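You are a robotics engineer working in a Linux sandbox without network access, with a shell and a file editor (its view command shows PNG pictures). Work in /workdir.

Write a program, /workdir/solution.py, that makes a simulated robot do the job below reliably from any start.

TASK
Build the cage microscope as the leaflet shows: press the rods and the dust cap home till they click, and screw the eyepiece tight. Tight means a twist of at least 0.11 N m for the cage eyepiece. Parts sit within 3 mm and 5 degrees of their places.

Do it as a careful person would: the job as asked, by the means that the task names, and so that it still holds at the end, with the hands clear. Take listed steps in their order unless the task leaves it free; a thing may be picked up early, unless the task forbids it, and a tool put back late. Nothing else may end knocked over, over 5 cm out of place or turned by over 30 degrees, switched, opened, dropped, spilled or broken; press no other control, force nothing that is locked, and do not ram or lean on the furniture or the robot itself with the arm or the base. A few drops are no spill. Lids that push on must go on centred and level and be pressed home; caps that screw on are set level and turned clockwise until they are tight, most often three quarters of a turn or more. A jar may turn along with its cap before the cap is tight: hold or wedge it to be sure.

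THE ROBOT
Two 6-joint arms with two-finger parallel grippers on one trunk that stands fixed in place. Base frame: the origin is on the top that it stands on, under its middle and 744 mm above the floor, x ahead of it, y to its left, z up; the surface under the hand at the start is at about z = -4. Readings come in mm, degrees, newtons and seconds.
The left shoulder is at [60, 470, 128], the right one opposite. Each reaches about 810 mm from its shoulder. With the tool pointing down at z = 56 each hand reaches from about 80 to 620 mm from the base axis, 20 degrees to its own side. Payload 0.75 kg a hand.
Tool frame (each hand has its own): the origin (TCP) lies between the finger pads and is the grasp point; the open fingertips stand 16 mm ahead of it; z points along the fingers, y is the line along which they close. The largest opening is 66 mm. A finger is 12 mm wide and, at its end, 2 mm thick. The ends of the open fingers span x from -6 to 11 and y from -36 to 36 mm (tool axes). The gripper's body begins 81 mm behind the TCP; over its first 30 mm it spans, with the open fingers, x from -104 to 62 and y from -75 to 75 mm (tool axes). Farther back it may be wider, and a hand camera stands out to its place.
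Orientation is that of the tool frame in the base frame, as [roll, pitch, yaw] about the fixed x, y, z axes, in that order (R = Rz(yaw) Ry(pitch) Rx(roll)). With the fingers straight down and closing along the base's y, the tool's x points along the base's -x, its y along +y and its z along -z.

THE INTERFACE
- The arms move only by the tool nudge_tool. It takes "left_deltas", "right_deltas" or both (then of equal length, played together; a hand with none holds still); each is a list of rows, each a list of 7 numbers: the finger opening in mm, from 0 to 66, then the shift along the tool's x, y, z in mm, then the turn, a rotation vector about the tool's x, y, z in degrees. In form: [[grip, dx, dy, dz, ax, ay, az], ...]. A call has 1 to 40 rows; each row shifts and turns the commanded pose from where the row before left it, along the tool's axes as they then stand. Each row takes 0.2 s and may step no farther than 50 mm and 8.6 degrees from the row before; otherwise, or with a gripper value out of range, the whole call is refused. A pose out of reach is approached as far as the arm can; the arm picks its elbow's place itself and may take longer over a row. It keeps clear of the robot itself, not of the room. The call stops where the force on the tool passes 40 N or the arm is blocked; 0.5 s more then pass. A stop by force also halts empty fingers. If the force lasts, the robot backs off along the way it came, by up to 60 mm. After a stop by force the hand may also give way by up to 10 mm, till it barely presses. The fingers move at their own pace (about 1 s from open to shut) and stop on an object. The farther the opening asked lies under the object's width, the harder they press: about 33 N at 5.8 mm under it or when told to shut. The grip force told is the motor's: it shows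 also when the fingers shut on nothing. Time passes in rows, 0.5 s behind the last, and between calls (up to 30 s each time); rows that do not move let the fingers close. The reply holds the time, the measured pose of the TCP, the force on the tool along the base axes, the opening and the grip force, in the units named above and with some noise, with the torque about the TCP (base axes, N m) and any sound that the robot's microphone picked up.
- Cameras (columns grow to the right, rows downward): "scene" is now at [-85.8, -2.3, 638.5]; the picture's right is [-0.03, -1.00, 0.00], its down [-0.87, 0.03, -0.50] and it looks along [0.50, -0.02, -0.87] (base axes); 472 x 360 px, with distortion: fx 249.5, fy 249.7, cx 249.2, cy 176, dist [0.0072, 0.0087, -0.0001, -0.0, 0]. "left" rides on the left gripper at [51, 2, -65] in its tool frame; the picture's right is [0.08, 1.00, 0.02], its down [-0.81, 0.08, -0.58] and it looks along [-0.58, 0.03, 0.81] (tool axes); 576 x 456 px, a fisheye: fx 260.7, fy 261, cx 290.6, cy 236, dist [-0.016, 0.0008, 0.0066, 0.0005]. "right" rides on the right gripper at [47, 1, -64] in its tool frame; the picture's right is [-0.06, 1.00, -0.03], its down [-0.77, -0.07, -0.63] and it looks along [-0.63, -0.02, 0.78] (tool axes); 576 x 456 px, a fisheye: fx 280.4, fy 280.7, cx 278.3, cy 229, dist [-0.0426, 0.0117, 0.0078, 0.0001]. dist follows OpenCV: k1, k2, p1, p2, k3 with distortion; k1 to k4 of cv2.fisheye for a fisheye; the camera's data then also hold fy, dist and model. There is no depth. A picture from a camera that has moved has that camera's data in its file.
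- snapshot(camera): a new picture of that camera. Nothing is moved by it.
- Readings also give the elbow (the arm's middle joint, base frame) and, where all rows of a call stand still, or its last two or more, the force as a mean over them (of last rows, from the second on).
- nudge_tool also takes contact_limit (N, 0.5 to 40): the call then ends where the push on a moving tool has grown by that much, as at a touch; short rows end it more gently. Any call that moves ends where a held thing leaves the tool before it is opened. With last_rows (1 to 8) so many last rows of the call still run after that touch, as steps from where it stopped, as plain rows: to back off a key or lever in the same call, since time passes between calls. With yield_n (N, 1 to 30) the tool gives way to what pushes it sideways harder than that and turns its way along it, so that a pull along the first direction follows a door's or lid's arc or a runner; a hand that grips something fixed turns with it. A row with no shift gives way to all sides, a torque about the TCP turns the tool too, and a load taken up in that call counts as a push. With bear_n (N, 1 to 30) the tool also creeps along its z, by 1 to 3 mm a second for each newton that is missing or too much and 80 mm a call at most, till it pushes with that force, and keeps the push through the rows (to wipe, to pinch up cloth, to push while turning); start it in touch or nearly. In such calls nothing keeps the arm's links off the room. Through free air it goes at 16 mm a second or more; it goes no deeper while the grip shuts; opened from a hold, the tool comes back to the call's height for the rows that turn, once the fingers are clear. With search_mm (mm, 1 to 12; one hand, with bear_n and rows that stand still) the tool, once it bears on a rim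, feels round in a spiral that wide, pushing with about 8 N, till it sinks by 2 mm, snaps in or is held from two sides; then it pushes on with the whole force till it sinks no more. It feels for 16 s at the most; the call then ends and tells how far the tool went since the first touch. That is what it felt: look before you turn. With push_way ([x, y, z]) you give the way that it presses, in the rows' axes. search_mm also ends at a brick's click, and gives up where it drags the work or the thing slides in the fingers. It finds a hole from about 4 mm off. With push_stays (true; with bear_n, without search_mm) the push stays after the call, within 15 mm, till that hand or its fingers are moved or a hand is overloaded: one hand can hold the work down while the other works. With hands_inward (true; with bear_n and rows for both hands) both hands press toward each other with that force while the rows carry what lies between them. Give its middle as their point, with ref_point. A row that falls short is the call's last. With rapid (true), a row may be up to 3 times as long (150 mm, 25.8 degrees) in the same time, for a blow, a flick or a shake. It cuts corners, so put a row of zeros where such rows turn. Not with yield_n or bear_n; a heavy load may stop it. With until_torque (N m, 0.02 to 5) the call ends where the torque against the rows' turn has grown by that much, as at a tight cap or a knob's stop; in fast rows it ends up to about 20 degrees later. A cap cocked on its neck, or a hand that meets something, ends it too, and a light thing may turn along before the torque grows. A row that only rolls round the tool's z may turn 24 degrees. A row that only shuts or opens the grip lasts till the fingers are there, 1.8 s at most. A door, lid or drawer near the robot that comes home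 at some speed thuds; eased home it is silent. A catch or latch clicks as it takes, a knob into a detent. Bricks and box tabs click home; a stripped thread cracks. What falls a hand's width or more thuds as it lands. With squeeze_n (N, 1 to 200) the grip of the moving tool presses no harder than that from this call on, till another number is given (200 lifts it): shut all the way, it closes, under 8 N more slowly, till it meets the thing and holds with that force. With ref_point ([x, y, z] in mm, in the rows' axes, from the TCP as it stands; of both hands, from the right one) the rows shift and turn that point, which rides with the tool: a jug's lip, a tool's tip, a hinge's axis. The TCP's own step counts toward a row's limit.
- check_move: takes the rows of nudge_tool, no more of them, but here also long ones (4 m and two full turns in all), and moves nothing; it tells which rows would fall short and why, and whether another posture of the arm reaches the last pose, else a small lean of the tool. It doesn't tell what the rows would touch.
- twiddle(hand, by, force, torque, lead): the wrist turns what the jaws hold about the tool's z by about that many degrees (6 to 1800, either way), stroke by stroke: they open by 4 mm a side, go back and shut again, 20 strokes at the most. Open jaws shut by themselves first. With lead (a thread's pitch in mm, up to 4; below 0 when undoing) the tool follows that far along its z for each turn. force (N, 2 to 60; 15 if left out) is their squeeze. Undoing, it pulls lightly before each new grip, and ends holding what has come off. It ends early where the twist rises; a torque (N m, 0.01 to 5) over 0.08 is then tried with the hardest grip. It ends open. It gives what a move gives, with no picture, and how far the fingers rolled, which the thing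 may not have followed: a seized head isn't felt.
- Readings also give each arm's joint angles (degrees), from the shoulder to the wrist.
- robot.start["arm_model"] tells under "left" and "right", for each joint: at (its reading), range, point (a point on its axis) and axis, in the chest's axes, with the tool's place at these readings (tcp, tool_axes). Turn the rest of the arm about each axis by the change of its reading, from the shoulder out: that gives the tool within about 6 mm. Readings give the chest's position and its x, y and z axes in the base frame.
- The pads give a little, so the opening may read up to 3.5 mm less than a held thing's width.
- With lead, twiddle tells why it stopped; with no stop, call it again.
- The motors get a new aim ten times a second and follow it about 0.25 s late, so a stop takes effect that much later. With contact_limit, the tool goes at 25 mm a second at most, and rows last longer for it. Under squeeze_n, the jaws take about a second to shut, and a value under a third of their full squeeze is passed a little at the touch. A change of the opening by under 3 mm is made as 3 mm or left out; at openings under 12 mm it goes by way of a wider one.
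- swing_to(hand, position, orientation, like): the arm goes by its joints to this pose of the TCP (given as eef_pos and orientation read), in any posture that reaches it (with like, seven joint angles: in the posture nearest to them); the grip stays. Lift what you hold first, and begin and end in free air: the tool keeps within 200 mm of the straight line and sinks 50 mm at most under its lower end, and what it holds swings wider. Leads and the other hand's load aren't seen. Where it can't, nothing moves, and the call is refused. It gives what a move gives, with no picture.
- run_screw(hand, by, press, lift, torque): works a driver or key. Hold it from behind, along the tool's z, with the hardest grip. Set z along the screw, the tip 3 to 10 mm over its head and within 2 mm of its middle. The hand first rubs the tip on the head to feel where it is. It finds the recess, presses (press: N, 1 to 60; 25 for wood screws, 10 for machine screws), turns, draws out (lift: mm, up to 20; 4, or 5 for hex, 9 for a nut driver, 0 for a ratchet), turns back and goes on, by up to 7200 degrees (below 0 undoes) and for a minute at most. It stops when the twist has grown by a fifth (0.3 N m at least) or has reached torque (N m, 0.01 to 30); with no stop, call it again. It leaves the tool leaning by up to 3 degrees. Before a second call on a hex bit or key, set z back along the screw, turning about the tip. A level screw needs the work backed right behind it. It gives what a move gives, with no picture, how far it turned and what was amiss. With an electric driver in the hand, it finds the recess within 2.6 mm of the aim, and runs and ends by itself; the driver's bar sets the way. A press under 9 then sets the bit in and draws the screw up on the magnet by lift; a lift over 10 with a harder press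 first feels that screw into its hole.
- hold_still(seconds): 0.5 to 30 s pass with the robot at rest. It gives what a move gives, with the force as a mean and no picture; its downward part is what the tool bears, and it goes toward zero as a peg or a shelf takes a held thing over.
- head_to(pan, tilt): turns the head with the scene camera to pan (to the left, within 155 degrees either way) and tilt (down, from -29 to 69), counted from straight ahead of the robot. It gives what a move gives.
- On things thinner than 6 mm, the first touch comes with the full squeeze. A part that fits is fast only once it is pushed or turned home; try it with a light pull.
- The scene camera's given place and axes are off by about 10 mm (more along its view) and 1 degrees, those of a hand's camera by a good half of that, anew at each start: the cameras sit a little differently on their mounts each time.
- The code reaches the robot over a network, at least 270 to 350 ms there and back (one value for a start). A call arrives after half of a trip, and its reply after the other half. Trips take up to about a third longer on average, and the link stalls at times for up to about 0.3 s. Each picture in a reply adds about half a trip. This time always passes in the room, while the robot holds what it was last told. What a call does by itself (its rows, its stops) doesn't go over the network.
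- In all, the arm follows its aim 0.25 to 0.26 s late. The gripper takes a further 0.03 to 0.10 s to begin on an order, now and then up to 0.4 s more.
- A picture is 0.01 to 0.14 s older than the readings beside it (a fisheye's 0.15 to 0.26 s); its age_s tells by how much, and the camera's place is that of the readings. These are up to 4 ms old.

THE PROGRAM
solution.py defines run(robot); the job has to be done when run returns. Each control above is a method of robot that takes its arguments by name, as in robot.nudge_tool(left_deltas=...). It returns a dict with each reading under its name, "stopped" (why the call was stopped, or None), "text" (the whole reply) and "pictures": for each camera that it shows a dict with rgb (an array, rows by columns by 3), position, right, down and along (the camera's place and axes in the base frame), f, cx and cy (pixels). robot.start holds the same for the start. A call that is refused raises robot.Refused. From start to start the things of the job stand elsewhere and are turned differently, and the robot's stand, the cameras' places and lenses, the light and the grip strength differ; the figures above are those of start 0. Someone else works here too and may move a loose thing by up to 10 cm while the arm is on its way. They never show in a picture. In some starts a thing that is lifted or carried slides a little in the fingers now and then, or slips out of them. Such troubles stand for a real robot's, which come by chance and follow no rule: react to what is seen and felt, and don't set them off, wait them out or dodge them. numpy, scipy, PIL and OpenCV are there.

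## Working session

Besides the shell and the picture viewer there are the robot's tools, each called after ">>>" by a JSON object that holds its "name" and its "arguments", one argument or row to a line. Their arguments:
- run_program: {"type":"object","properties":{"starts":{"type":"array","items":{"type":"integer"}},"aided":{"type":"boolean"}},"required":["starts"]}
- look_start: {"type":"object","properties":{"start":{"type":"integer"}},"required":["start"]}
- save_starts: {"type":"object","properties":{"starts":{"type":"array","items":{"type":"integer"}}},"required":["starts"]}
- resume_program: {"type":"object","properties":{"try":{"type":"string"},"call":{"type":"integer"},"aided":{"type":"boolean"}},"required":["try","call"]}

Start 0 reads:
time_s: 0.0
left_eef_pos: [349.0, 230.6, 254.3]
left_orientation: [179.3, -0.8, 179.8]
left_contact_force: [0.2, -0.5, 0.1]
left_wrist_torque: [0.0, 0.03, -0.03]
left_opening: 66.0
left_gripper_force: 0.0
left_joint angles: [39.6, 4.1, 0.0, 80.0, 0.0, 97.1, 39.4]
left_elbow: [121.7, 417.9, 423.0]
right_eef_pos: [281.1, -57.4, 265.9]
right_orientation: [-178.7, -0.7, -179.5]
right_contact_force: [-0.4, -0.6, -0.4]
right_wrist_torque: [-0.01, 0.0, 0.01]
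right_opening: 66.0
right_gripper_force: 0.1
right_joint angles: [61.8, 27.0, 0.0, 44.1, 0.0, 110.4, 61.2]
right_elbow: [148.9, -303.0, 368.1]
chest position: [0.0, 0.0, 127.9]
chest axes: [[1.0, -0.0003, 0.0], [0.0003, 1.0, 0.0], [0.0, 0.0, 1.0]]
head pan, tilt: [-1.8, 60.0]
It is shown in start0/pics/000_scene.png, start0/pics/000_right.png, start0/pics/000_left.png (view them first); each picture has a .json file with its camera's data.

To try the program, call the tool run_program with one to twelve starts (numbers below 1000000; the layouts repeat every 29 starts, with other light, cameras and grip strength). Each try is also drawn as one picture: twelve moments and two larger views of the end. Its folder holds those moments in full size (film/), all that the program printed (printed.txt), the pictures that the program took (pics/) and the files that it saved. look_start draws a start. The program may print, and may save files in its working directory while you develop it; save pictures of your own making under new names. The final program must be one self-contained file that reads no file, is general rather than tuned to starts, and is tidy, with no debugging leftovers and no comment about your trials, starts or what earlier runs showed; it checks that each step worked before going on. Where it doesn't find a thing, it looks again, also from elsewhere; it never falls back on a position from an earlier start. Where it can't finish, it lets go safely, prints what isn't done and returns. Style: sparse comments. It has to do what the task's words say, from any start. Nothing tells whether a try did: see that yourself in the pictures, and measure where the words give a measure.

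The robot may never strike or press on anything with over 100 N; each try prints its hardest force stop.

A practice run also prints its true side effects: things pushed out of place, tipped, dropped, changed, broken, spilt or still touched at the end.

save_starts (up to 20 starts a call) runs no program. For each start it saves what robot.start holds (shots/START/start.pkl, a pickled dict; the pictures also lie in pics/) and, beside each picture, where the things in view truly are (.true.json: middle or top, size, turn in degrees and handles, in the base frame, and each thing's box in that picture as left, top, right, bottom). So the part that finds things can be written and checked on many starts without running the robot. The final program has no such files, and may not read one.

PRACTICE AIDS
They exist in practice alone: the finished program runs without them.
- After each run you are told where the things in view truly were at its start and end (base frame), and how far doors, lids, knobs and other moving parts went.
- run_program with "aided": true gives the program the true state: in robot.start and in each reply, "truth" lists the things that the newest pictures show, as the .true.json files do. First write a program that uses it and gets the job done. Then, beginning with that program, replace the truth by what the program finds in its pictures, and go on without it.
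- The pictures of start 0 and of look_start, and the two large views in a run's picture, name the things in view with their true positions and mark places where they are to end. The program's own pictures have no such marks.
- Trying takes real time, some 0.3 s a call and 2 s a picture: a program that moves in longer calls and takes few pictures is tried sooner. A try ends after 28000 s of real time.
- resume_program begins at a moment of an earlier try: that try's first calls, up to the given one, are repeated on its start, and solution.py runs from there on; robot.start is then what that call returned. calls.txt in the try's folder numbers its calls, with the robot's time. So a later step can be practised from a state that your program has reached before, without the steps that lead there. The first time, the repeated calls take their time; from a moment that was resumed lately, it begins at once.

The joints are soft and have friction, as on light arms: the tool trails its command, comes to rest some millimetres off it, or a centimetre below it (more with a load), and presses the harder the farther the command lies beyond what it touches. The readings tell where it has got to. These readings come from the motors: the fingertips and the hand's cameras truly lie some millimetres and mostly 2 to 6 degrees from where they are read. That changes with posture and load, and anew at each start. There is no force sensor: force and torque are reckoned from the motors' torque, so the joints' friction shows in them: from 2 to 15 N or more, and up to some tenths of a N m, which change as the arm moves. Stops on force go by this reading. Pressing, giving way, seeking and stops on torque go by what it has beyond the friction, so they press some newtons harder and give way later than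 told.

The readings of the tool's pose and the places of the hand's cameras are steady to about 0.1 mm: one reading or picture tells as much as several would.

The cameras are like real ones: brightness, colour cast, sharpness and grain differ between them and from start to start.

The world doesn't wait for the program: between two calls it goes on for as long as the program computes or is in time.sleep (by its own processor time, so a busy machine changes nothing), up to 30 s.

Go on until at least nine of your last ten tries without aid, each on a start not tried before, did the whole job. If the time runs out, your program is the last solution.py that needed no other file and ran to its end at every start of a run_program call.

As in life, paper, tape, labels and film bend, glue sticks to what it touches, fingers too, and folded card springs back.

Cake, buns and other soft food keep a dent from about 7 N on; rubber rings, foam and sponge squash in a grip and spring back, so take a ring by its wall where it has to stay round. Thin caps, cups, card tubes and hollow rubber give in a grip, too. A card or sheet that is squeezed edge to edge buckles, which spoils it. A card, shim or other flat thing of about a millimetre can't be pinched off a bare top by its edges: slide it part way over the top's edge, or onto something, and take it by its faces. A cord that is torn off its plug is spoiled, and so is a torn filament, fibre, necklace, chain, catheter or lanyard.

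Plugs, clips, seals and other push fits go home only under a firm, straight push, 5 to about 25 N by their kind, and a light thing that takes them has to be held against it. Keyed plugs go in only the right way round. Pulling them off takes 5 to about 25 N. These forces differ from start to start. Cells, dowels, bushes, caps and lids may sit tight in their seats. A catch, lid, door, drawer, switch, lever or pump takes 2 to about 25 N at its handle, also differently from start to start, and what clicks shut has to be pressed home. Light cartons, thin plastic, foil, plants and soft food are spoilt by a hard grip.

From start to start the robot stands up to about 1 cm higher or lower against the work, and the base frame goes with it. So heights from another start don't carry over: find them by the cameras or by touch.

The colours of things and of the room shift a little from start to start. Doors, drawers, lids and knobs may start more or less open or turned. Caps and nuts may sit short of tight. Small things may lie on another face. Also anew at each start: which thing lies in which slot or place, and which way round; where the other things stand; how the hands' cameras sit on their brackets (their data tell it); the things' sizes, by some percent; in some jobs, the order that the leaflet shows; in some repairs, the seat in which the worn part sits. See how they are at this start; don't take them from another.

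```bash
cd /workdir; ls -laR . | head -50; for f in start0/pics/*.json; do echo $f; cat $f; echo; done; nproc; free -g; python3 -V
```

```text
.:
total 16
drwxr-xr-x  4 agent agent 4096 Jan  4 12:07 .
drwxr-xr-x 22 root  root  4096 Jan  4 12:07 ..
drwxr-xr-x  2 agent agent 4096 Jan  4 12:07 pics
drwxr-xr-x  3 agent agent 4096 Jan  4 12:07 start0

./pics:
total 8
drwxr-xr-x 2 agent agent 4096 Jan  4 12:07 .
drwxr-xr-x 4 agent agent 4096 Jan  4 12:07 ..

./start0:
total 12
drwxr-xr-x 3 agent agent 4096 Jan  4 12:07 .
drwxr-xr-x 4 agent agent 4096 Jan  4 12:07 ..
drwxr-xr-x 2 agent agent 4096 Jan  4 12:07 pics

./start0/pics:
total 1084
drwxr-xr-x 2 agent agent   4096 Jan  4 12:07 .
drwxr-xr-x 3 agent agent   4096 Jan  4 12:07 ..
-rw-r--r-- 1 agent agent    269 Jan  1  1970 000_left.json
-rw-r--r-- 1 agent agent 417052 Jan  1  1970 000_left.png
-rw-r--r-- 1 agent agent    272 Jan  1  1970 000_right.json
-rw-r--r-- 1 agent agent 410647 Jan  1  1970 000_right.png
-rw-r--r-- 1 agent agent    271 Jan  1  1970 000_scene.json
-rw-r--r-- 1 agent agent 257840 Jan  1  1970 000_scene.png
start0/pics/000_left.json
{"position": [299.1, 232.9, 319.9], "right": [-0.0774, 0.997, -0.0071], "down": [0.8183, 0.0675, 0.5708], "along": [0.5696, 0.0383, -0.821], "f": 260.7, "cx": 290.6, "cy": 236.0, "fy": 261.0, "dist": [-0.016, 0.0008, 0.0066, 0.0005], "model": "fisheye", "age_s": 0.232}
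start0/pics/000_right.json
{"position": [235.1, -54.4, 331.0], "right": [0.0542, 0.9985, 0.0056], "down": [0.7818, -0.0459, 0.6219], "along": [0.6212, -0.0293, -0.7831], "f": 280.4, "cx": 278.3, "cy": 229.0, "fy": 280.7, "dist": [-0.0426, 0.0117, 0.0078, 0.0001], "model": "fisheye", "age_s": 0.227}
start0/pics/000_scene.json
{"position": [-85.8, -2.3, 638.5], "right": [-0.0316, -0.9995, 0.0], "down": [-0.8653, 0.0274, -0.5005], "along": [0.5003, -0.0158, -0.8657], "f": 249.5, "cx": 249.2, "cy": 176.0, "fy": 249.7, "dist": [0.0072, 0.0087, -0.0001, -0.0, 0], "model": "radial", "age_s": 0.038}
2
               total        used        free      shared  buff/cache   available
Mem:               3           0           3           0           0           3
Swap:              0           0           0
Python 3.13.15
```

View /workdir/start0/pics/000_scene.png

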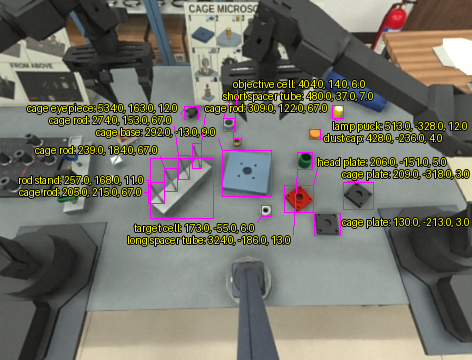

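View /workdir/start0/pics/000_right.png

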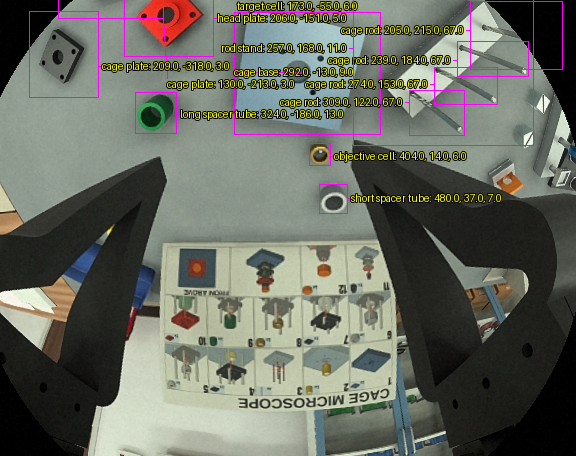

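View /workdir/start0/pics/000_left.png

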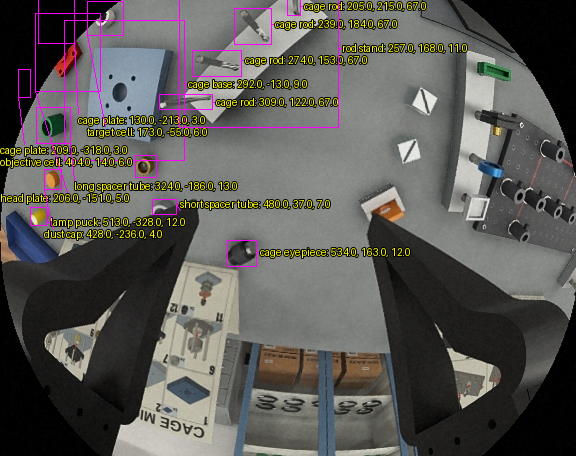

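>>> {"name": "save_starts", "arguments": {
  "starts": [0,1,2,3,4,5,6,7,8,9,10,11,12,13,14,15,16,17,18,19]
}}

```text
shots/0: start.pkl, pics/000_scene.true.json, pics/000_right.true.json, pics/000_left.true.json
shots/1: start.pkl, pics/000_scene.true.json, pics/000_right.true.json, pics/000_left.true.json
shots/2: start.pkl, pics/000_scene.true.json, pics/000_right.true.json, pics/000_left.true.json
shots/3: start.pkl, pics/000_scene.true.json, pics/000_right.true.json, pics/000_left.true.json
shots/4: start.pkl, pics/000_scene.true.json, pics/000_right.true.json, pics/000_left.true.json
shots/5: start.pkl, pics/000_scene.true.json, pics/000_right.true.json, pics/000_left.true.json
shots/6: start.pkl, pics/000_scene.true.json, pics/000_right.true.json, pics/000_left.true.json
shots/7: start.pkl, pics/000_scene.true.json, pics/000_right.true.json, pics/000_left.true.json
shots/8: start.pkl, pics/000_scene.true.json, pics/000_right.true.json, pics/000_left.true.json
shots/9: start.pkl, pics/000_scene.true.json, pics/000_right.true.json, pics/000_left.true.json
shots/10: start.pkl, pics/000_scene.true.json, pics/000_right.true.json, pics/000_left.true.json
shots/11: start.pkl, pics/000_scene.true.json, pics/000_right.true.json, pics/000_left.true.json
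shots/12: start.pkl, pics/000_scene.true.json, pics/000_right.true.json, pics/000_left.true.json
shots/13: start.pkl, pics/000_scene.true.json, pics/000_right.true.json, pics/000_left.true.json
shots/14: start.pkl, pics/000_scene.true.json, pics/000_right.true.json, pics/000_left.true.json
shots/15: start.pkl, pics/000_scene.true.json, pics/000_right.true.json, pics/000_left.true.json
shots/16: start.pkl, pics/000_scene.true.json, pics/000_right.true.json, pics/000_left.true.json
shots/17: start.pkl, pics/000_scene.true.json, pics/000_right.true.json, pics/000_left.true.json
shots/18: start.pkl, pics/000_scene.true.json, pics/000_right.true.json, pics/000_left.true.json
shots/19: start.pkl, pics/000_scene.true.json, pics/000_right.true.json, pics/000_left.true.json
```

>>> {"name": "look_start", "arguments": {
  "start": 1
}}

```text
time_s: 0.0
left_eef_pos: [281.0, 311.0, 329.4]
left_orientation: [179.4, -0.9, -180.0]
left_contact_force: [-0.6, -0.8, 0.7]
left_wrist_torque: [-0.01, 0.0, 0.01]
left_opening: 66.1
left_gripper_force: 0.1
left_joint angles: [35.8, -12.8, 0.0, 84.3, 0.0, 109.6, 35.7]
left_elbow: [52.9, 475.1, 434.0]
right_eef_pos: [394.6, -469.4, 202.0]
right_orientation: [-179.9, -1.1, -180.0]
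right_contact_force: [0.8, -1.0, -0.3]
right_wrist_torque: [-0.01, -0.04, -0.02]
right_opening: 66.1
right_gripper_force: 0.1
right_joint angles: [0.2, -3.7, 0.0, 99.4, -0.1, 85.5, 0.2]
right_elbow: [100.2, -470.0, 431.0]
chest position: [0.1, -0.0, 128.1]
chest axes: [[1.0, 0.0, 0.0], [0.0, 1.0, 0.0], [0.0, 0.0, 1.0]]
head pan, tilt: [-9.1, 68.8]
pictures: runs/002_start1/pics/000_scene.png, runs/002_start1/pics/000_right.png, runs/002_start1/pics/000_left.png
```

```bash
cd /workdir; cat shots/0/pics/000_scene.true.json; echo; python3 -c "
import pickle,pprint
d=pickle.load(open('shots/0/start.pkl','rb'))
for k,v in d.items():
    if k=='pictures':
        for c,p in v.items(): print(c,{a:(b.shape if hasattr(b,'shape') else b) for a,b in p.items()})
    else: print(k, v)
"; pip list 2>/dev/null; which gcc cc g++
```

```text
{"time_s": 0.0, "things": [{"name": "cage base", "centre": [292.0, -13.0, 9.0], "size": [124.0, 124.0, 25.0], "yaw": 78.0, "tilt": 0, "foot_top_z": [-4.0, 21.0], "box": [222, 150, 271, 196]}, {"name": "lamp puck", "centre": [513.0, -328.0, 12.0], "size": [26.0, 26.0, 31.0], "yaw": 165.0, "tilt": 0, "foot_top_z": [-4.0, 28.0], "box": [332, 105, 343, 118]}, {"name": "cage plate", "centre": [130.0, -213.0, 3.0], "size": [56.0, 56.0, 12.0], "yaw": 85.0, "tilt": 0, "foot_top_z": [-4.0, 9.0], "box": [314, 213, 340, 235]}, {"name": "target cell", "centre": [173.0, -55.0, 6.0], "size": [26.0, 26.0, 19.0], "yaw": 25.0, "tilt": 0, "foot_top_z": [-4.0, 15.0], "box": [261, 205, 271, 216]}, {"name": "short spacer tube", "centre": [480.0, 37.0, 7.0], "size": [37.0, 37.0, 21.0], "yaw": -81.0, "tilt": 0, "foot_top_z": [-4.0, 17.0], "box": [223, 118, 235, 131]}, {"name": "cage plate", "centre": [209.0, -318.0, 3.0], "size": [56.0, 56.0, 12.0], "yaw": 131.0, "tilt":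 0, "foot_top_z": [-4.0, 9.0], "box": [343, 182, 373, 209]}, {"name": "objective cell", "centre": [404.0, 14.0, 6.0], "size": [26.0, 26.0, 19.0], "yaw": -140.0, "tilt": 0, "foot_top_z": [-4.0, 15.0], "box": [233, 138, 241, 147]}, {"name": "long spacer tube", "centre": [324.0, -186.0, 13.0], "size": [37.0, 37.0, 33.0], "yaw": -116.0, "tilt": 0, "foot_top_z": [-4.0, 30.0], "box": [297, 152, 312, 169]}, {"name": "head plate", "centre": [206.0, -151.0, 5.0], "size": [56.0, 56.0, 18.0], "yaw": 122.0, "tilt": 0, "foot_top_z": [-4.0, 14.0], "box": [284, 185, 313, 212]}, {"name": "cage rod", "centre": [205.0, 215.0, 67.0], "size": [6.0, 6.0, 133.0], "yaw": -163.0, "tilt": 0, "foot_top_z": [1.0, 133.0], "box": [148, 182, 164, 203]}, {"name": "cage rod", "centre": [239.0, 184.0, 67.0], "size": [6.0, 6.0, 133.0], "yaw": 69.0, "tilt": 0, "foot_top_z": [1.0, 133.0], "box": [164, 168, 177, 191]}, {"name": "cage rod", "centre": [274.0, 153.0, 67.0], "size": [6.0, 6.0, 133.0], "yaw": 59.0, "tilt": 0, "foot_top_z": [1.0, 133.0], "box": [178, 155, 189, 179]}, {"name": "cage rod", "centre": [309.0, 122.0, 67.0], "size": [6.0, 6.0, 133.0], "yaw": 88.0, "tilt": 0, "foot_top_z": [1.0, 133.0], "box": [192, 143, 201, 168]}, {"name": "cage eyepiece", "centre": [534.0, 163.0, 12.0], "size": [31.0, 31.0, 41.0], "yaw": -51.0, "tilt": 90, "foot_top_z": [-4.0, 28.0], "box": [184, 106, 198, 119]}, {"name": "dust cap", "centre": [428.0, -236.0, 4.0], "size": [32.0, 32.0, 15.0], "yaw": 103.0, "tilt": 0, "foot_top_z": [-4.0, 11.0], "box": [309, 129, 320, 139]}, {"name": "rod stand", "centre": [257.0, 168.0, 11.0], "size": [52.0, 181.0, 29.0], "yaw": -132.0, "tilt": 0, "foot_top_z": [-4.0, 25.0], "box": [150, 158, 213, 218]}]}
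stopped None
text time_s: 0.0
left_eef_pos: [349.0, 230.6, 254.3]
left_orientation: [179.3, -0.8, 179.8]
left_contact_force: [0.2, -0.5, 0.1]
left_wrist_torque: [0.0, 0.03, -0.03]
left_opening: 66.0
left_gripper_force: 0.0
left_joint angles: [39.6, 4.1, 0.0, 80.0, 0.0, 97.1, 39.4]
left_elbow: [121.7, 417.9, 423.0]
right_eef_pos: [281.1, -57.4, 265.9]
right_orientation: [-178.7, -0.7, -179.5]
right_contact_force: [-0.4, -0.6, -0.4]
right_wrist_torque: [-0.01, 0.0, 0.01]
right_opening: 66.0
right_gripper_force: 0.1
right_joint angles: [61.8, 27.0, 0.0, 44.1, 0.0, 110.4, 61.2]
right_elbow: [148.9, -303.0, 368.1]
chest position: [0.0, 0.0, 127.9]
chest axes: [[1.0, -0.0003, 0.0], [0.0003, 1.0, 0.0], [0.0, 0.0, 1.0]]
head pan, tilt: [-1.8, 60.0]
time_s 0.0
left_eef_pos [349.0, 230.6, 254.3]
left_orientation [179.3, -0.8, 179.8]
left_contact_force [0.2, -0.5, 0.1]
left_wrist_torque [0.0, 0.03, -0.03]
left_opening 66.0
left_gripper_force 0.0
left_joint angles [39.6, 4.1, 0.0, 80.0, 0.0, 97.1, 39.4]
left_elbow [121.7, 417.9, 423.0]
right_eef_pos [281.1, -57.4, 265.9]
right_orientation [-178.7, -0.7, -179.5]
right_contact_force [-0.4, -0.6, -0.4]
right_wrist_torque [-0.01, 0.0, 0.01]
right_opening 66.0
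right_gripper_force 0.1
right_joint angles [61.8, 27.0, 0.0, 44.1, 0.0, 110.4, 61.2]
right_elbow [148.9, -303.0, 368.1]
chest position [0.0, 0.0, 127.9]
chest axes [[1.0, -0.0003, 0.0], [0.0003, 1.0, 0.0], [0.0, 0.0, 1.0]]
head pan, tilt [-1.8, 60.0]
scene {'position': (3,), 'right': (3,), 'down': (3,), 'along': (3,), 'f': 249.5, 'cx': 249.2, 'cy': 176.0, 'fy': 249.7, 'dist': (5,), 'model': 'radial', 'age_s': 0.038, 'rgb': (360, 472, 3)}
right {'position': (3,), 'right': (3,), 'down': (3,), 'along': (3,), 'f': 280.4, 'cx': 278.3, 'cy': 229.0, 'fy': 280.7, 'dist': (4,), 'model': 'fisheye', 'age_s': 0.227, 'rgb': (456, 576, 3)}
left {'position': (3,), 'right': (3,), 'down': (3,), 'along': (3,), 'f': 260.7, 'cx': 290.6, 'cy': 236.0, 'fy': 261.0, 'dist': (4,), 'model': 'fisheye', 'age_s': 0.232, 'rgb': (456, 576, 3)}
arm_model {'left': {'at': [39.65, 4.09, 0.0, 79.98, -0.01, 97.08, 39.43], 'range': [[-175.0, 175.0], [-104.0, 70.0], [0.0, 0.0], [2.0, 178.0], [-175.0, 175.0], [-105.0, 126.0], [-175.0, 175.0]], 'point': [[60.0, 470.0, -48.0], [60.0, 470.0, 0.0], [60.0, 470.0, 0.0], [122.2, 418.5, 295.0], [275.4, 291.5, 315.7], [352.0, 228.1, 326.0], [350.4, 229.4, 221.3]], 'axis': [[0.0, 0.0, -1.0], [0.638, 0.77, 0.0], [0.0, 0.0, 0.0], [0.638, 0.77, 0.0], [-0.7659, 0.6346, -0.1033], [0.638, 0.77, 0.0002], [0.0153, -0.013, 0.9998]], 'slides': [False, False, False, False, False, False, False], 'tcp': [349.0, 230.7, 126.3], 'tool_axes': [[-0.9999, 0.0029, 0.0146], [0.0031, 0.9999, 0.0129], [-0.0146, 0.013, -0.9998]]}, 'right': {'at': [61.82, 27.04, 0.0, 44.06, 0.03, 110.38, 61.23], 'range': [[-175.0, 175.0], [-104.0, 70.0], [0.0, 0.0], [2.0, 178.0], [-175.0, 175.0], [-105.0, 126.0], [-175.0, 175.0]], 'point': [[60.0, -470.0, -48.0], [60.0, -470.0, 0.0], [60.0, -470.0, 0.0], [149.5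, -303.0, 240.2], [238.8, -136.3, 305.0], [283.5, -52.9, 337.4], [282.2, -55.2, 232.7]], 'axis': [[0.0, 0.0, 1.0], [-0.8814, 0.4723, 0.0], [0.0, 0.0, 0.0], [-0.8814, 0.4723, 0.0], [0.4468, 0.8339, 0.324], [-0.8815, 0.4722, 0.0004], [-0.0126, -0.0225, -0.9997]], 'slides': [False, False, False, False, False, False, False], 'tcp': [281.1, -57.4, 137.7], 'tool_axes': [[-0.9999, -0.0094, 0.012], [-0.0097, 0.9997, -0.0224], [-0.0118, -0.0225, -0.9997]]}}which: no gcc in (/usr/local/sbin:/usr/local/bin:/usr/sbin:/usr/bin:/sbin:/bin)
which: no cc in (/usr/local/sbin:/usr/local/bin:/usr/sbin:/usr/bin:/sbin:/bin)
which: no g++ in (/usr/local/sbin:/usr/local/bin:/usr/sbin:/usr/bin:/sbin:/bin)
```

View /workdir/runs/002_start1/pics/000_scene.png

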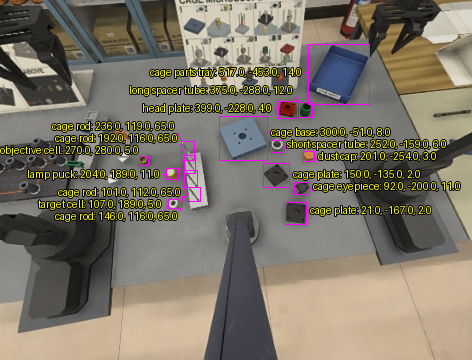

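>>> {"name": "save_starts", "arguments": {
  "starts": [20,21,22,23,24,25,26,27,28,29,30,31,32,33,34,35,36,37,38,39]
}}

```text
shots/20: start.pkl, pics/000_scene.true.json, pics/000_right.true.json, pics/000_left.true.json
shots/21: start.pkl, pics/000_scene.true.json, pics/000_right.true.json, pics/000_left.true.json
shots/22: start.pkl, pics/000_scene.true.json, pics/000_right.true.json, pics/000_left.true.json
shots/23: start.pkl, pics/000_scene.true.json, pics/000_right.true.json, pics/000_left.true.json
shots/24: start.pkl, pics/000_scene.true.json, pics/000_right.true.json, pics/000_left.true.json
shots/25: start.pkl, pics/000_scene.true.json, pics/000_right.true.json, pics/000_left.true.json
shots/26: start.pkl, pics/000_scene.true.json, pics/000_right.true.json, pics/000_left.true.json
shots/27: start.pkl, pics/000_scene.true.json, pics/000_right.true.json, pics/000_left.true.json
shots/28: start.pkl, pics/000_scene.true.json, pics/000_right.true.json, pics/000_left.true.json
shots/29: start.pkl, pics/000_scene.true.json, pics/000_right.true.json, pics/000_left.true.json
shots/30: start.pkl, pics/000_scene.true.json, pics/000_right.true.json, pics/000_left.true.json
shots/31: start.pkl, pics/000_scene.true.json, pics/000_right.true.json, pics/000_left.true.json
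shots/32: start.pkl, pics/000_scene.true.json, pics/000_right.true.json, pics/000_left.true.json
shots/33: start.pkl, pics/000_scene.true.json, pics/000_right.true.json, pics/000_left.true.json
shots/34: start.pkl, pics/000_scene.true.json, pics/000_right.true.json, pics/000_left.true.json
shots/35: start.pkl, pics/000_scene.true.json, pics/000_right.true.json, pics/000_left.true.json
shots/36: start.pkl, pics/000_scene.true.json, pics/000_right.true.json, pics/000_left.true.json
shots/37: start.pkl, pics/000_scene.true.json, pics/000_right.true.json, pics/000_left.true.json
shots/38: start.pkl, pics/000_scene.true.json, pics/000_right.true.json, pics/000_left.true.json
shots/39: start.pkl, pics/000_scene.true.json, pics/000_right.true.json, pics/000_left.true.json
```

```bash
cd /workdir; mkdir -p tools v; cat > tools/survey.py <<'E'
import json,pickle,numpy as np,cv2
T={}
for s in range(40):
    th={}
    for c in ('scene','left','right'):
        for t in json.load(open(f'shots/{s}/pics/000_{c}.true.json'))['things']:
            th[(t['name'],tuple(t['centre']))]=t
    T[s]=list(th.values())
names=sorted({t['name'] for s in T for t in T[s]})
for n in names:
    print('==',n)
    if n=='cage rod':
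        print({(tuple(t['size']),t['tilt']) for s in T for t in T[s] if t['name']==n}); continue
    print('  sizes',sorted({(tuple(t['size']),t['tilt']) for s in T for t in T[s] if t['name']==n}))
    print('  ',' '.join(f"{s}:({t['centre'][0]:.0f},{t['centre'][1]:.0f}"+(f",{t['yaw']:.0f})" if n in('cage base','rod stand','cage eyepiece') else ')') for s in list(range(29))+[29,30] for t in T[s] if t['name']==n))
print({k for s in T for t in T[s] for k in t})
E
python3 tools/survey.py; python3 -c "
import cv2,scipy,numpy;print(cv2.__version__,scipy.__version__,numpy.__version__)
import pkgutil;print([m.name for m in pkgutil.iter_modules() if 'site-packages' in str(m.module_finder)])"
```

```text
== cage base
  sizes [((112.0, 112.0, 22.0), 0), ((114.0, 114.0, 23.0), 0), ((115.0, 115.0, 23.0), 0), ((116.0, 116.0, 23.0), 0), ((118.0, 118.0, 24.0), 0), ((119.0, 119.0, 24.0), 0), ((120.0, 120.0, 24.0), 0), ((121.0, 121.0, 24.0), 0), ((123.0, 123.0, 25.0), 0), ((124.0, 124.0, 25.0), 0), ((125.0, 125.0, 25.0), 0), ((126.0, 126.0, 25.0), 0), ((128.0, 128.0, 26.0), 0)]
   0:(292,-13,78) 1:(300,-51,-166) 2:(280,17,178) 3:(269,-130,89) 4:(207,-40,50) 5:(433,-151,-173) 6:(213,-118,-74) 7:(298,19,-81) 8:(428,-213,-75) 9:(298,41,6) 10:(337,-67,-48) 11:(253,-26,-64) 12:(413,18,90) 13:(321,0,-81) 14:(319,48,178) 15:(147,-35,-82) 16:(343,-204,80) 17:(338,-63,97) 18:(265,107,-174) 19:(296,-171,68) 20:(306,-67,-101) 21:(312,12,15) 22:(274,-13,-173) 23:(262,-52,171) 24:(272,-11,-94) 25:(243,-32,-163) 26:(322,-2,-99) 27:(291,58,-173) 28:(463,365,96) 29:(292,-13,78) 30:(300,-51,-166)
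== cage eyepiece
  sizes [((28.0, 28.0, 37.0), 90), ((28.0, 28.0, 38.0), 90), ((29.0, 29.0, 38.0), 90), ((29.0, 29.0, 39.0), 90), ((30.0, 30.0, 40.0), 90), ((31.0, 31.0, 41.0), 90), ((31.0, 31.0, 42.0), 90), ((32.0, 32.0, 42.0), 90), ((32.0, 32.0, 43.0), 90)]
   0:(534,163,-51) 1:(92,-200,-72) 2:(314,323,76) 3:(402,-140,-163) 4:(358,-85,-26) 5:(567,-428,-143) 6:(368,329,-112) 7:(265,-162,13) 8:(251,-523,64) 9:(394,321,75) 10:(188,-97,-9) 11:(348,-307,-43) 12:(343,-218,-54) 13:(357,-125,-154) 14:(423,320,14) 15:(492,292,-98) 16:(389,-388,109) 17:(422,-335,67) 18:(241,-254,109) 19:(199,-306,33) 20:(485,-287,-9) 21:(451,-64,44) 22:(163,-181,0) 23:(315,-192,158) 24:(286,-180,22) 25:(286,-192,128) 26:(433,-69,-26) 27:(296,348,159) 28:(418,61,-117) 29:(534,163,-51) 30:(92,-200,-72)
== cage parts tray
  sizes [((132.0, 228.0, 38.0), 0), ((149.0, 229.0, 33.0), 0), ((152.0, 222.0, 37.0), 0)]
   1:(517,-453) 2:(547,-447) 11:(531,-412)
== cage plate
  sizes [((50.0, 50.0, 11.0), 0), ((51.0, 51.0, 11.0), 0), ((52.0, 52.0, 12.0), 0), ((53.0, 53.0, 12.0), 0), ((54.0, 54.0, 12.0), 0), ((55.0, 55.0, 12.0), 0), ((56.0, 56.0, 12.0), 0), ((56.0, 56.0, 13.0), 0), ((57.0, 57.0, 13.0), 0), ((58.0, 58.0, 13.0), 0)]
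   0:(130,-213) 0:(209,-318) 1:(150,-135) 1:(21,-167) 2:(408,-70) 2:(483,119) 3:(374,-23) 3:(194,-258) 4:(392,-23) 4:(351,-280) 5:(328,-235) 5:(450,147) 6:(500,-250) 6:(186,150) 7:(387,-113) 7:(445,-8) 8:(166,-270) 8:(267,-416) 9:(265,-153) 9:(160,-32) 10:(183,-308) 10:(31,-265) 11:(375,-112) 11:(273,-274) 12:(147,-169) 12:(422,-232) 13:(469,73) 13:(211,111) 14:(432,23) 14:(311,-181) 15:(267,-181) 15:(330,-328) 16:(216,-284) 16:(452,-326) 17:(102,-83) 17:(444,2) 18:(474,334) 18:(423,43) 19:(231,-449) 19:(105,-301) 20:(162,-185) 20:(321,-265) 21:(415,-287) 21:(69,-86) 22:(328,-260) 22:(149,-296) 23:(56,-255) 23:(202,-275) 24:(471,-294) 24:(319,-370) 25:(236,-330) 25:(483,-82) 26:(514,215) 26:(433,85) 27:(501,-171) 27:(431,-43) 28:(475,-150) 28:(325,55) 29:(130,-213) 29:(209,-318) 30:(150,-135) 30:(21,-167)
== cage rod
{((6.0, 6.0, 127.0), 2), ((6.0, 6.0, 124.0), 2), ((6.0, 6.0, 137.0), 3), ((6.0, 6.0, 120.0), 3), ((6.0, 6.0, 128.0), 4), ((6.0, 6.0, 120.0), 0), ((6.0, 6.0, 132.0), 0), ((6.0, 6.0, 132.0), 3), ((6.0, 6.0, 126.0), 3), ((6.0, 6.0, 131.0), 0), ((6.0, 6.0, 123.0), 2), ((6.0, 6.0, 133.0), 0), ((6.0, 6.0, 128.0), 3), ((6.0, 6.0, 124.0), 4), ((6.0, 6.0, 128.0), 0), ((6.0, 6.0, 137.0), 2), ((6.0, 6.0, 120.0), 2), ((6.0, 6.0, 132.0), 2), ((6.0, 6.0, 122.0), 0), ((6.0, 6.0, 134.0), 0), ((6.0, 6.0, 126.0), 2), ((6.0, 6.0, 122.0), 3), ((6.0, 6.0, 134.0), 3), ((6.0, 6.0, 129.0), 0), ((6.0, 6.0, 131.0), 2), ((6.0, 6.0, 135.0), 0), ((6.0, 6.0, 123.0), 4), ((6.0, 6.0, 127.0), 0), ((6.0, 6.0, 124.0), 0), ((6.0, 6.0, 133.0), 2), ((6.0, 6.0, 124.0), 3), ((6.0, 6.0, 128.0), 2), ((6.0, 6.0, 137.0), 4), ((6.0, 6.0, 120.0), 4), ((6.0, 6.0, 132.0), 4), ((6.0, 6.0, 122.0), 2), ((6.0, 6.0, 134.0), 2), ((6.0, 6.0, 129.0), 2), ((6.0, 6.0, 131.0), 4), ((6.0, 6.0, 123.0), 0)}
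== dust cap
  sizes [((29.0, 29.0, 13.0), 0), ((30.0, 30.0, 13.0), 0), ((30.0, 30.0, 14.0), 0), ((31.0, 31.0, 14.0), 0), ((32.0, 32.0, 14.0), 0), ((32.0, 32.0, 15.0), 0), ((33.0, 33.0, 15.0), 0)]
   0:(428,-236) 1:(201,-254) 2:(302,237) 3:(180,106) 4:(194,-336) 5:(170,-287) 6:(476,-38) 7:(330,292) 8:(448,-458) 9:(102,-277) 10:(139,-239) 11:(108,-123) 12:(399,-85) 13:(274,-147) 14:(518,-31) 15:(289,9) 16:(495,-144) 17:(554,176) 18:(65,-100) 19:(196,-47) 20:(439,251) 21:(181,-81) 22:(481,40) 23:(415,59) 24:(125,36) 25:(218,213) 26:(145,223) 27:(344,-205) 28:(376,-247) 29:(428,-236) 30:(201,-254)
== expander lens
  sizes [((33.0, 12.0, 82.0), 0)]
   16:(309,295)
== head plate
  sizes [((50.0, 50.0, 16.0), 0), ((51.0, 51.0, 16.0), 0), ((52.0, 52.0, 16.0), 0), ((53.0, 53.0, 17.0), 0), ((54.0, 54.0, 17.0), 0), ((55.0, 55.0, 17.0), 0), ((56.0, 56.0, 17.0), 0), ((56.0, 56.0, 18.0), 0), ((57.0, 57.0, 18.0), 0), ((58.0, 58.0, 18.0), 0)]
   0:(206,-151) 1:(399,-228) 2:(363,-249) 3:(224,-349) 4:(459,230) 5:(458,-365) 6:(379,-164) 7:(528,231) 8:(360,-339) 9:(369,-157) 10:(145,2) 11:(463,-56) 12:(491,217) 13:(356,-282) 14:(500,-172) 15:(386,17) 16:(103,-331) 17:(155,-323) 18:(66,-217) 19:(468,-165) 20:(479,-45) 21:(224,-231) 22:(265,249) 23:(275,-354) 24:(393,-215) 25:(472,-163) 26:(340,-305) 27:(129,-209) 28:(238,-12) 29:(206,-151) 30:(398,-228)
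== lamp puck
  sizes [((23.0, 23.0, 28.0), 0), ((24.0, 24.0, 28.0), 0), ((24.0, 24.0, 29.0), 0), ((25.0, 25.0, 29.0), 0), ((25.0, 25.0, 30.0), 0), ((26.0, 26.0, 31.0), 0), ((26.0, 26.0, 32.0), 0), ((27.0, 27.0, 32.0), 0)]
   0:(513,-328) 1:(204,189) 2:(287,-266) 3:(173,-29) 4:(103,-260) 5:(188,52) 6:(279,-277) 7:(145,124) 8:(484,82) 9:(327,-51) 10:(406,-249) 11:(351,-210) 12:(509,-106) 13:(113,164) 14:(54,80) 15:(497,-57) 16:(366,100) 17:(222,-29) 18:(172,82) 19:(392,76) 20:(199,-288) 21:(188,-290) 22:(286,-185) 23:(41,-160) 24:(132,-28) 25:(362,289) 26:(505,288) 27:(93,29) 28:(455,-230) 29:(513,-328) 30:(204,189)
== long spacer tube
  sizes [((34.0, 34.0, 30.0), 0), ((34.0, 34.0, 31.0), 0), ((35.0, 35.0, 31.0), 0), ((36.0, 36.0, 32.0), 0), ((37.0, 37.0, 33.0), 0), ((38.0, 38.0, 33.0), 0), ((38.0, 38.0, 34.0), 0), ((39.0, 39.0, 34.0), 0)]
   0:(324,-186) 1:(375,-288) 2:(218,-223) 3:(462,-119) 4:(436,86) 5:(354,-487) 6:(308,-36) 7:(392,-188) 8:(391,-542) 9:(129,-157) 10:(450,191) 11:(420,35) 12:(523,-283) 13:(464,222) 14:(174,-164) 15:(336,-206) 16:(315,-489) 17:(219,-91) 18:(350,-112) 19:(417,-393) 20:(197,164) 21:(372,297) 22:(367,116) 23:(109,218) 24:(424,-133) 25:(389,-251) 26:(504,40) 27:(247,-245) 28:(392,9) 29:(324,-186) 30:(375,-288)
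== objective cell
  sizes [((23.0, 23.0, 17.0), 0), ((24.0, 24.0, 17.0), 0), ((25.0, 25.0, 18.0), 0), ((26.0, 26.0, 18.0), 0), ((26.0, 26.0, 19.0), 0), ((27.0, 27.0, 19.0), 0)]
   0:(404,14) 1:(270,280) 2:(458,335) 3:(127,-183) 4:(187,328) 5:(272,118) 6:(388,134) 7:(483,-219) 8:(137,6) 9:(311,296) 10:(313,-214) 11:(245,243) 12:(179,44) 13:(409,328) 14:(245,-111) 15:(308,207) 16:(150,-237) 17:(496,-107) 18:(476,-259) 19:(45,-108) 20:(447,-125) 21:(92,235) 22:(415,-92) 23:(180,-141) 24:(358,311) 25:(375,-61) 26:(95,-95) 27:(351,244) 28:(198,-264) 29:(404,14) 30:(270,280)
== phase plate
  sizes [((33.0, 6.0, 43.0), 0), ((36.0, 6.0, 47.0), 0), ((39.0, 6.0, 50.0), 0)]
   9:(418,434) 22:(444,350) 27:(441,417)
== phase plate holder
  sizes [((46.0, 15.0, 63.0), 0)]
   
== rod stand
  sizes [((47.0, 163.0, 26.0), 0), ((47.0, 164.0, 26.0), 0), ((47.0, 166.0, 27.0), 0), ((48.0, 167.0, 27.0), 0), ((48.0, 168.0, 27.0), 0), ((48.0, 169.0, 27.0), 0), ((49.0, 172.0, 28.0), 0), ((50.0, 174.0, 28.0), 0), ((50.0, 175.0, 28.0), 0), ((50.0, 176.0, 28.0), 0), ((51.0, 179.0, 29.0), 0), ((51.0, 180.0, 29.0), 0), ((52.0, 181.0, 29.0), 0), ((52.0, 182.0, 29.0), 0), ((52.0, 183.0, 29.0), 0), ((53.0, 184.0, 29.0), 0), ((53.0, 187.0, 30.0), 0)]
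   0:(257,168,-132) 3:(326,90,-122) 4:(301,123,-94) 5:(346,16,-93) 6:(339,38,-104) 7:(305,156,-110) 8:(323,-14,-110) 10:(369,62,-111) 12:(380,130,-90) 13:(373,195,-115) 14:(313,191,-106) 15:(400,124,-80) 17:(286,61,-74) 18:(296,257,-105) 19:(365,5,-94) 20:(241,68,-100) 21:(349,170,-91) 23:(288,62,-104) 24:(315,135,-87) 25:(244,116,-91) 26:(361,181,-104) 29:(257,168,-132) 30:(169,115,-87)
== short spacer tube
  sizes [((34.0, 34.0, 19.0), 0), ((35.0, 35.0, 19.0), 0), ((35.0, 35.0, 20.0), 0), ((36.0, 36.0, 20.0), 0), ((37.0, 37.0, 20.0), 0), ((37.0, 37.0, 21.0), 0), ((38.0, 38.0, 21.0), 0), ((39.0, 39.0, 21.0), 0)]
   0:(480,37) 1:(252,-159) 2:(374,-131) 3:(357,-232) 4:(182,-143) 5:(368,-332) 6:(474,-184) 7:(492,-125) 8:(250,183) 9:(414,81) 10:(298,-405) 11:(405,192) 12:(180,166) 13:(460,-157) 14:(335,-334) 15:(303,-76) 16:(248,-522) 17:(440,199) 18:(441,-184) 19:(398,-319) 20:(201,292) 21:(314,-106) 22:(403,241) 23:(399,-96) 24:(361,-64) 25:(418,33) 26:(521,121) 27:(380,358) 28:(354,296) 29:(480,37) 30:(252,-159)
== steering mirror
  sizes [((35.0, 28.0, 85.0), 0)]
   28:(312,556)
== target cell
  sizes [((23.0, 23.0, 17.0), 0), ((24.0, 24.0, 17.0), 0), ((25.0, 25.0, 18.0), 0), ((26.0, 26.0, 18.0), 0), ((26.0, 26.0, 19.0), 0), ((27.0, 27.0, 19.0), 0)]
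   0:(173,-55) 1:(107,189) 2:(382,240) 3:(437,172) 4:(461,15) 5:(274,-128) 6:(182,-2) 7:(328,250) 8:(133,-104) 9:(373,236) 10:(213,253) 11:(443,287) 12:(306,-5) 13:(181,-15) 14:(150,54) 15:(163,-210) 16:(474,9) 17:(384,229) 18:(121,211) 19:(259,178) 20:(432,65) 21:(488,201) 22:(136,-40) 23:(410,-304) 24:(272,-244) 25:(426,146) 26:(161,105) 27:(252,-138) 28:(234,266) 29:(173,-55) 30:(107,189)
{'centre', 'name', 'box', 'yaw', 'tilt', 'foot_top_z', 'size'}
4.12.0 1.16.1 2.3.5
['OpenGL', 'PIL', 'absl', 'etils', 'fsspec', 'glfw', 'importlib_resources', 'mujoco', 'numpy', 'scipy', 'typing_extensions', 'zipp']
```

```bash
cd /workdir; python3 -c "
import pickle,numpy as np,cv2
ims=[pickle.load(open(f'shots/{s}/start.pkl','rb'))['pictures']['scene']['rgb'] for s in range(12)]
print([i.shape for i in ims])
M=np.vstack([np.hstack(ims[i*4:i*4+4]) for i in range(3)])
cv2.imwrite('v/a.png',M[...,::-1])
im=pickle.load(open(f'shots/0/start.pkl','rb'))['pictures']['right']['rgb']
cv2.imwrite('v/b.png',cv2.resize(im[230:420,150:410][::-1,::-1,::-1],None,fx=5,fy=5,interpolation=cv2.INTER_CUBIC))
"
```

```text
[(360, 472, 3), (360, 472, 3), (360, 472, 3), (360, 472, 3), (360, 472, 3), (360, 472, 3), (360, 472, 3), (360, 472, 3), (360, 472, 3), (360, 472, 3), (360, 472, 3), (360, 472, 3)]
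```

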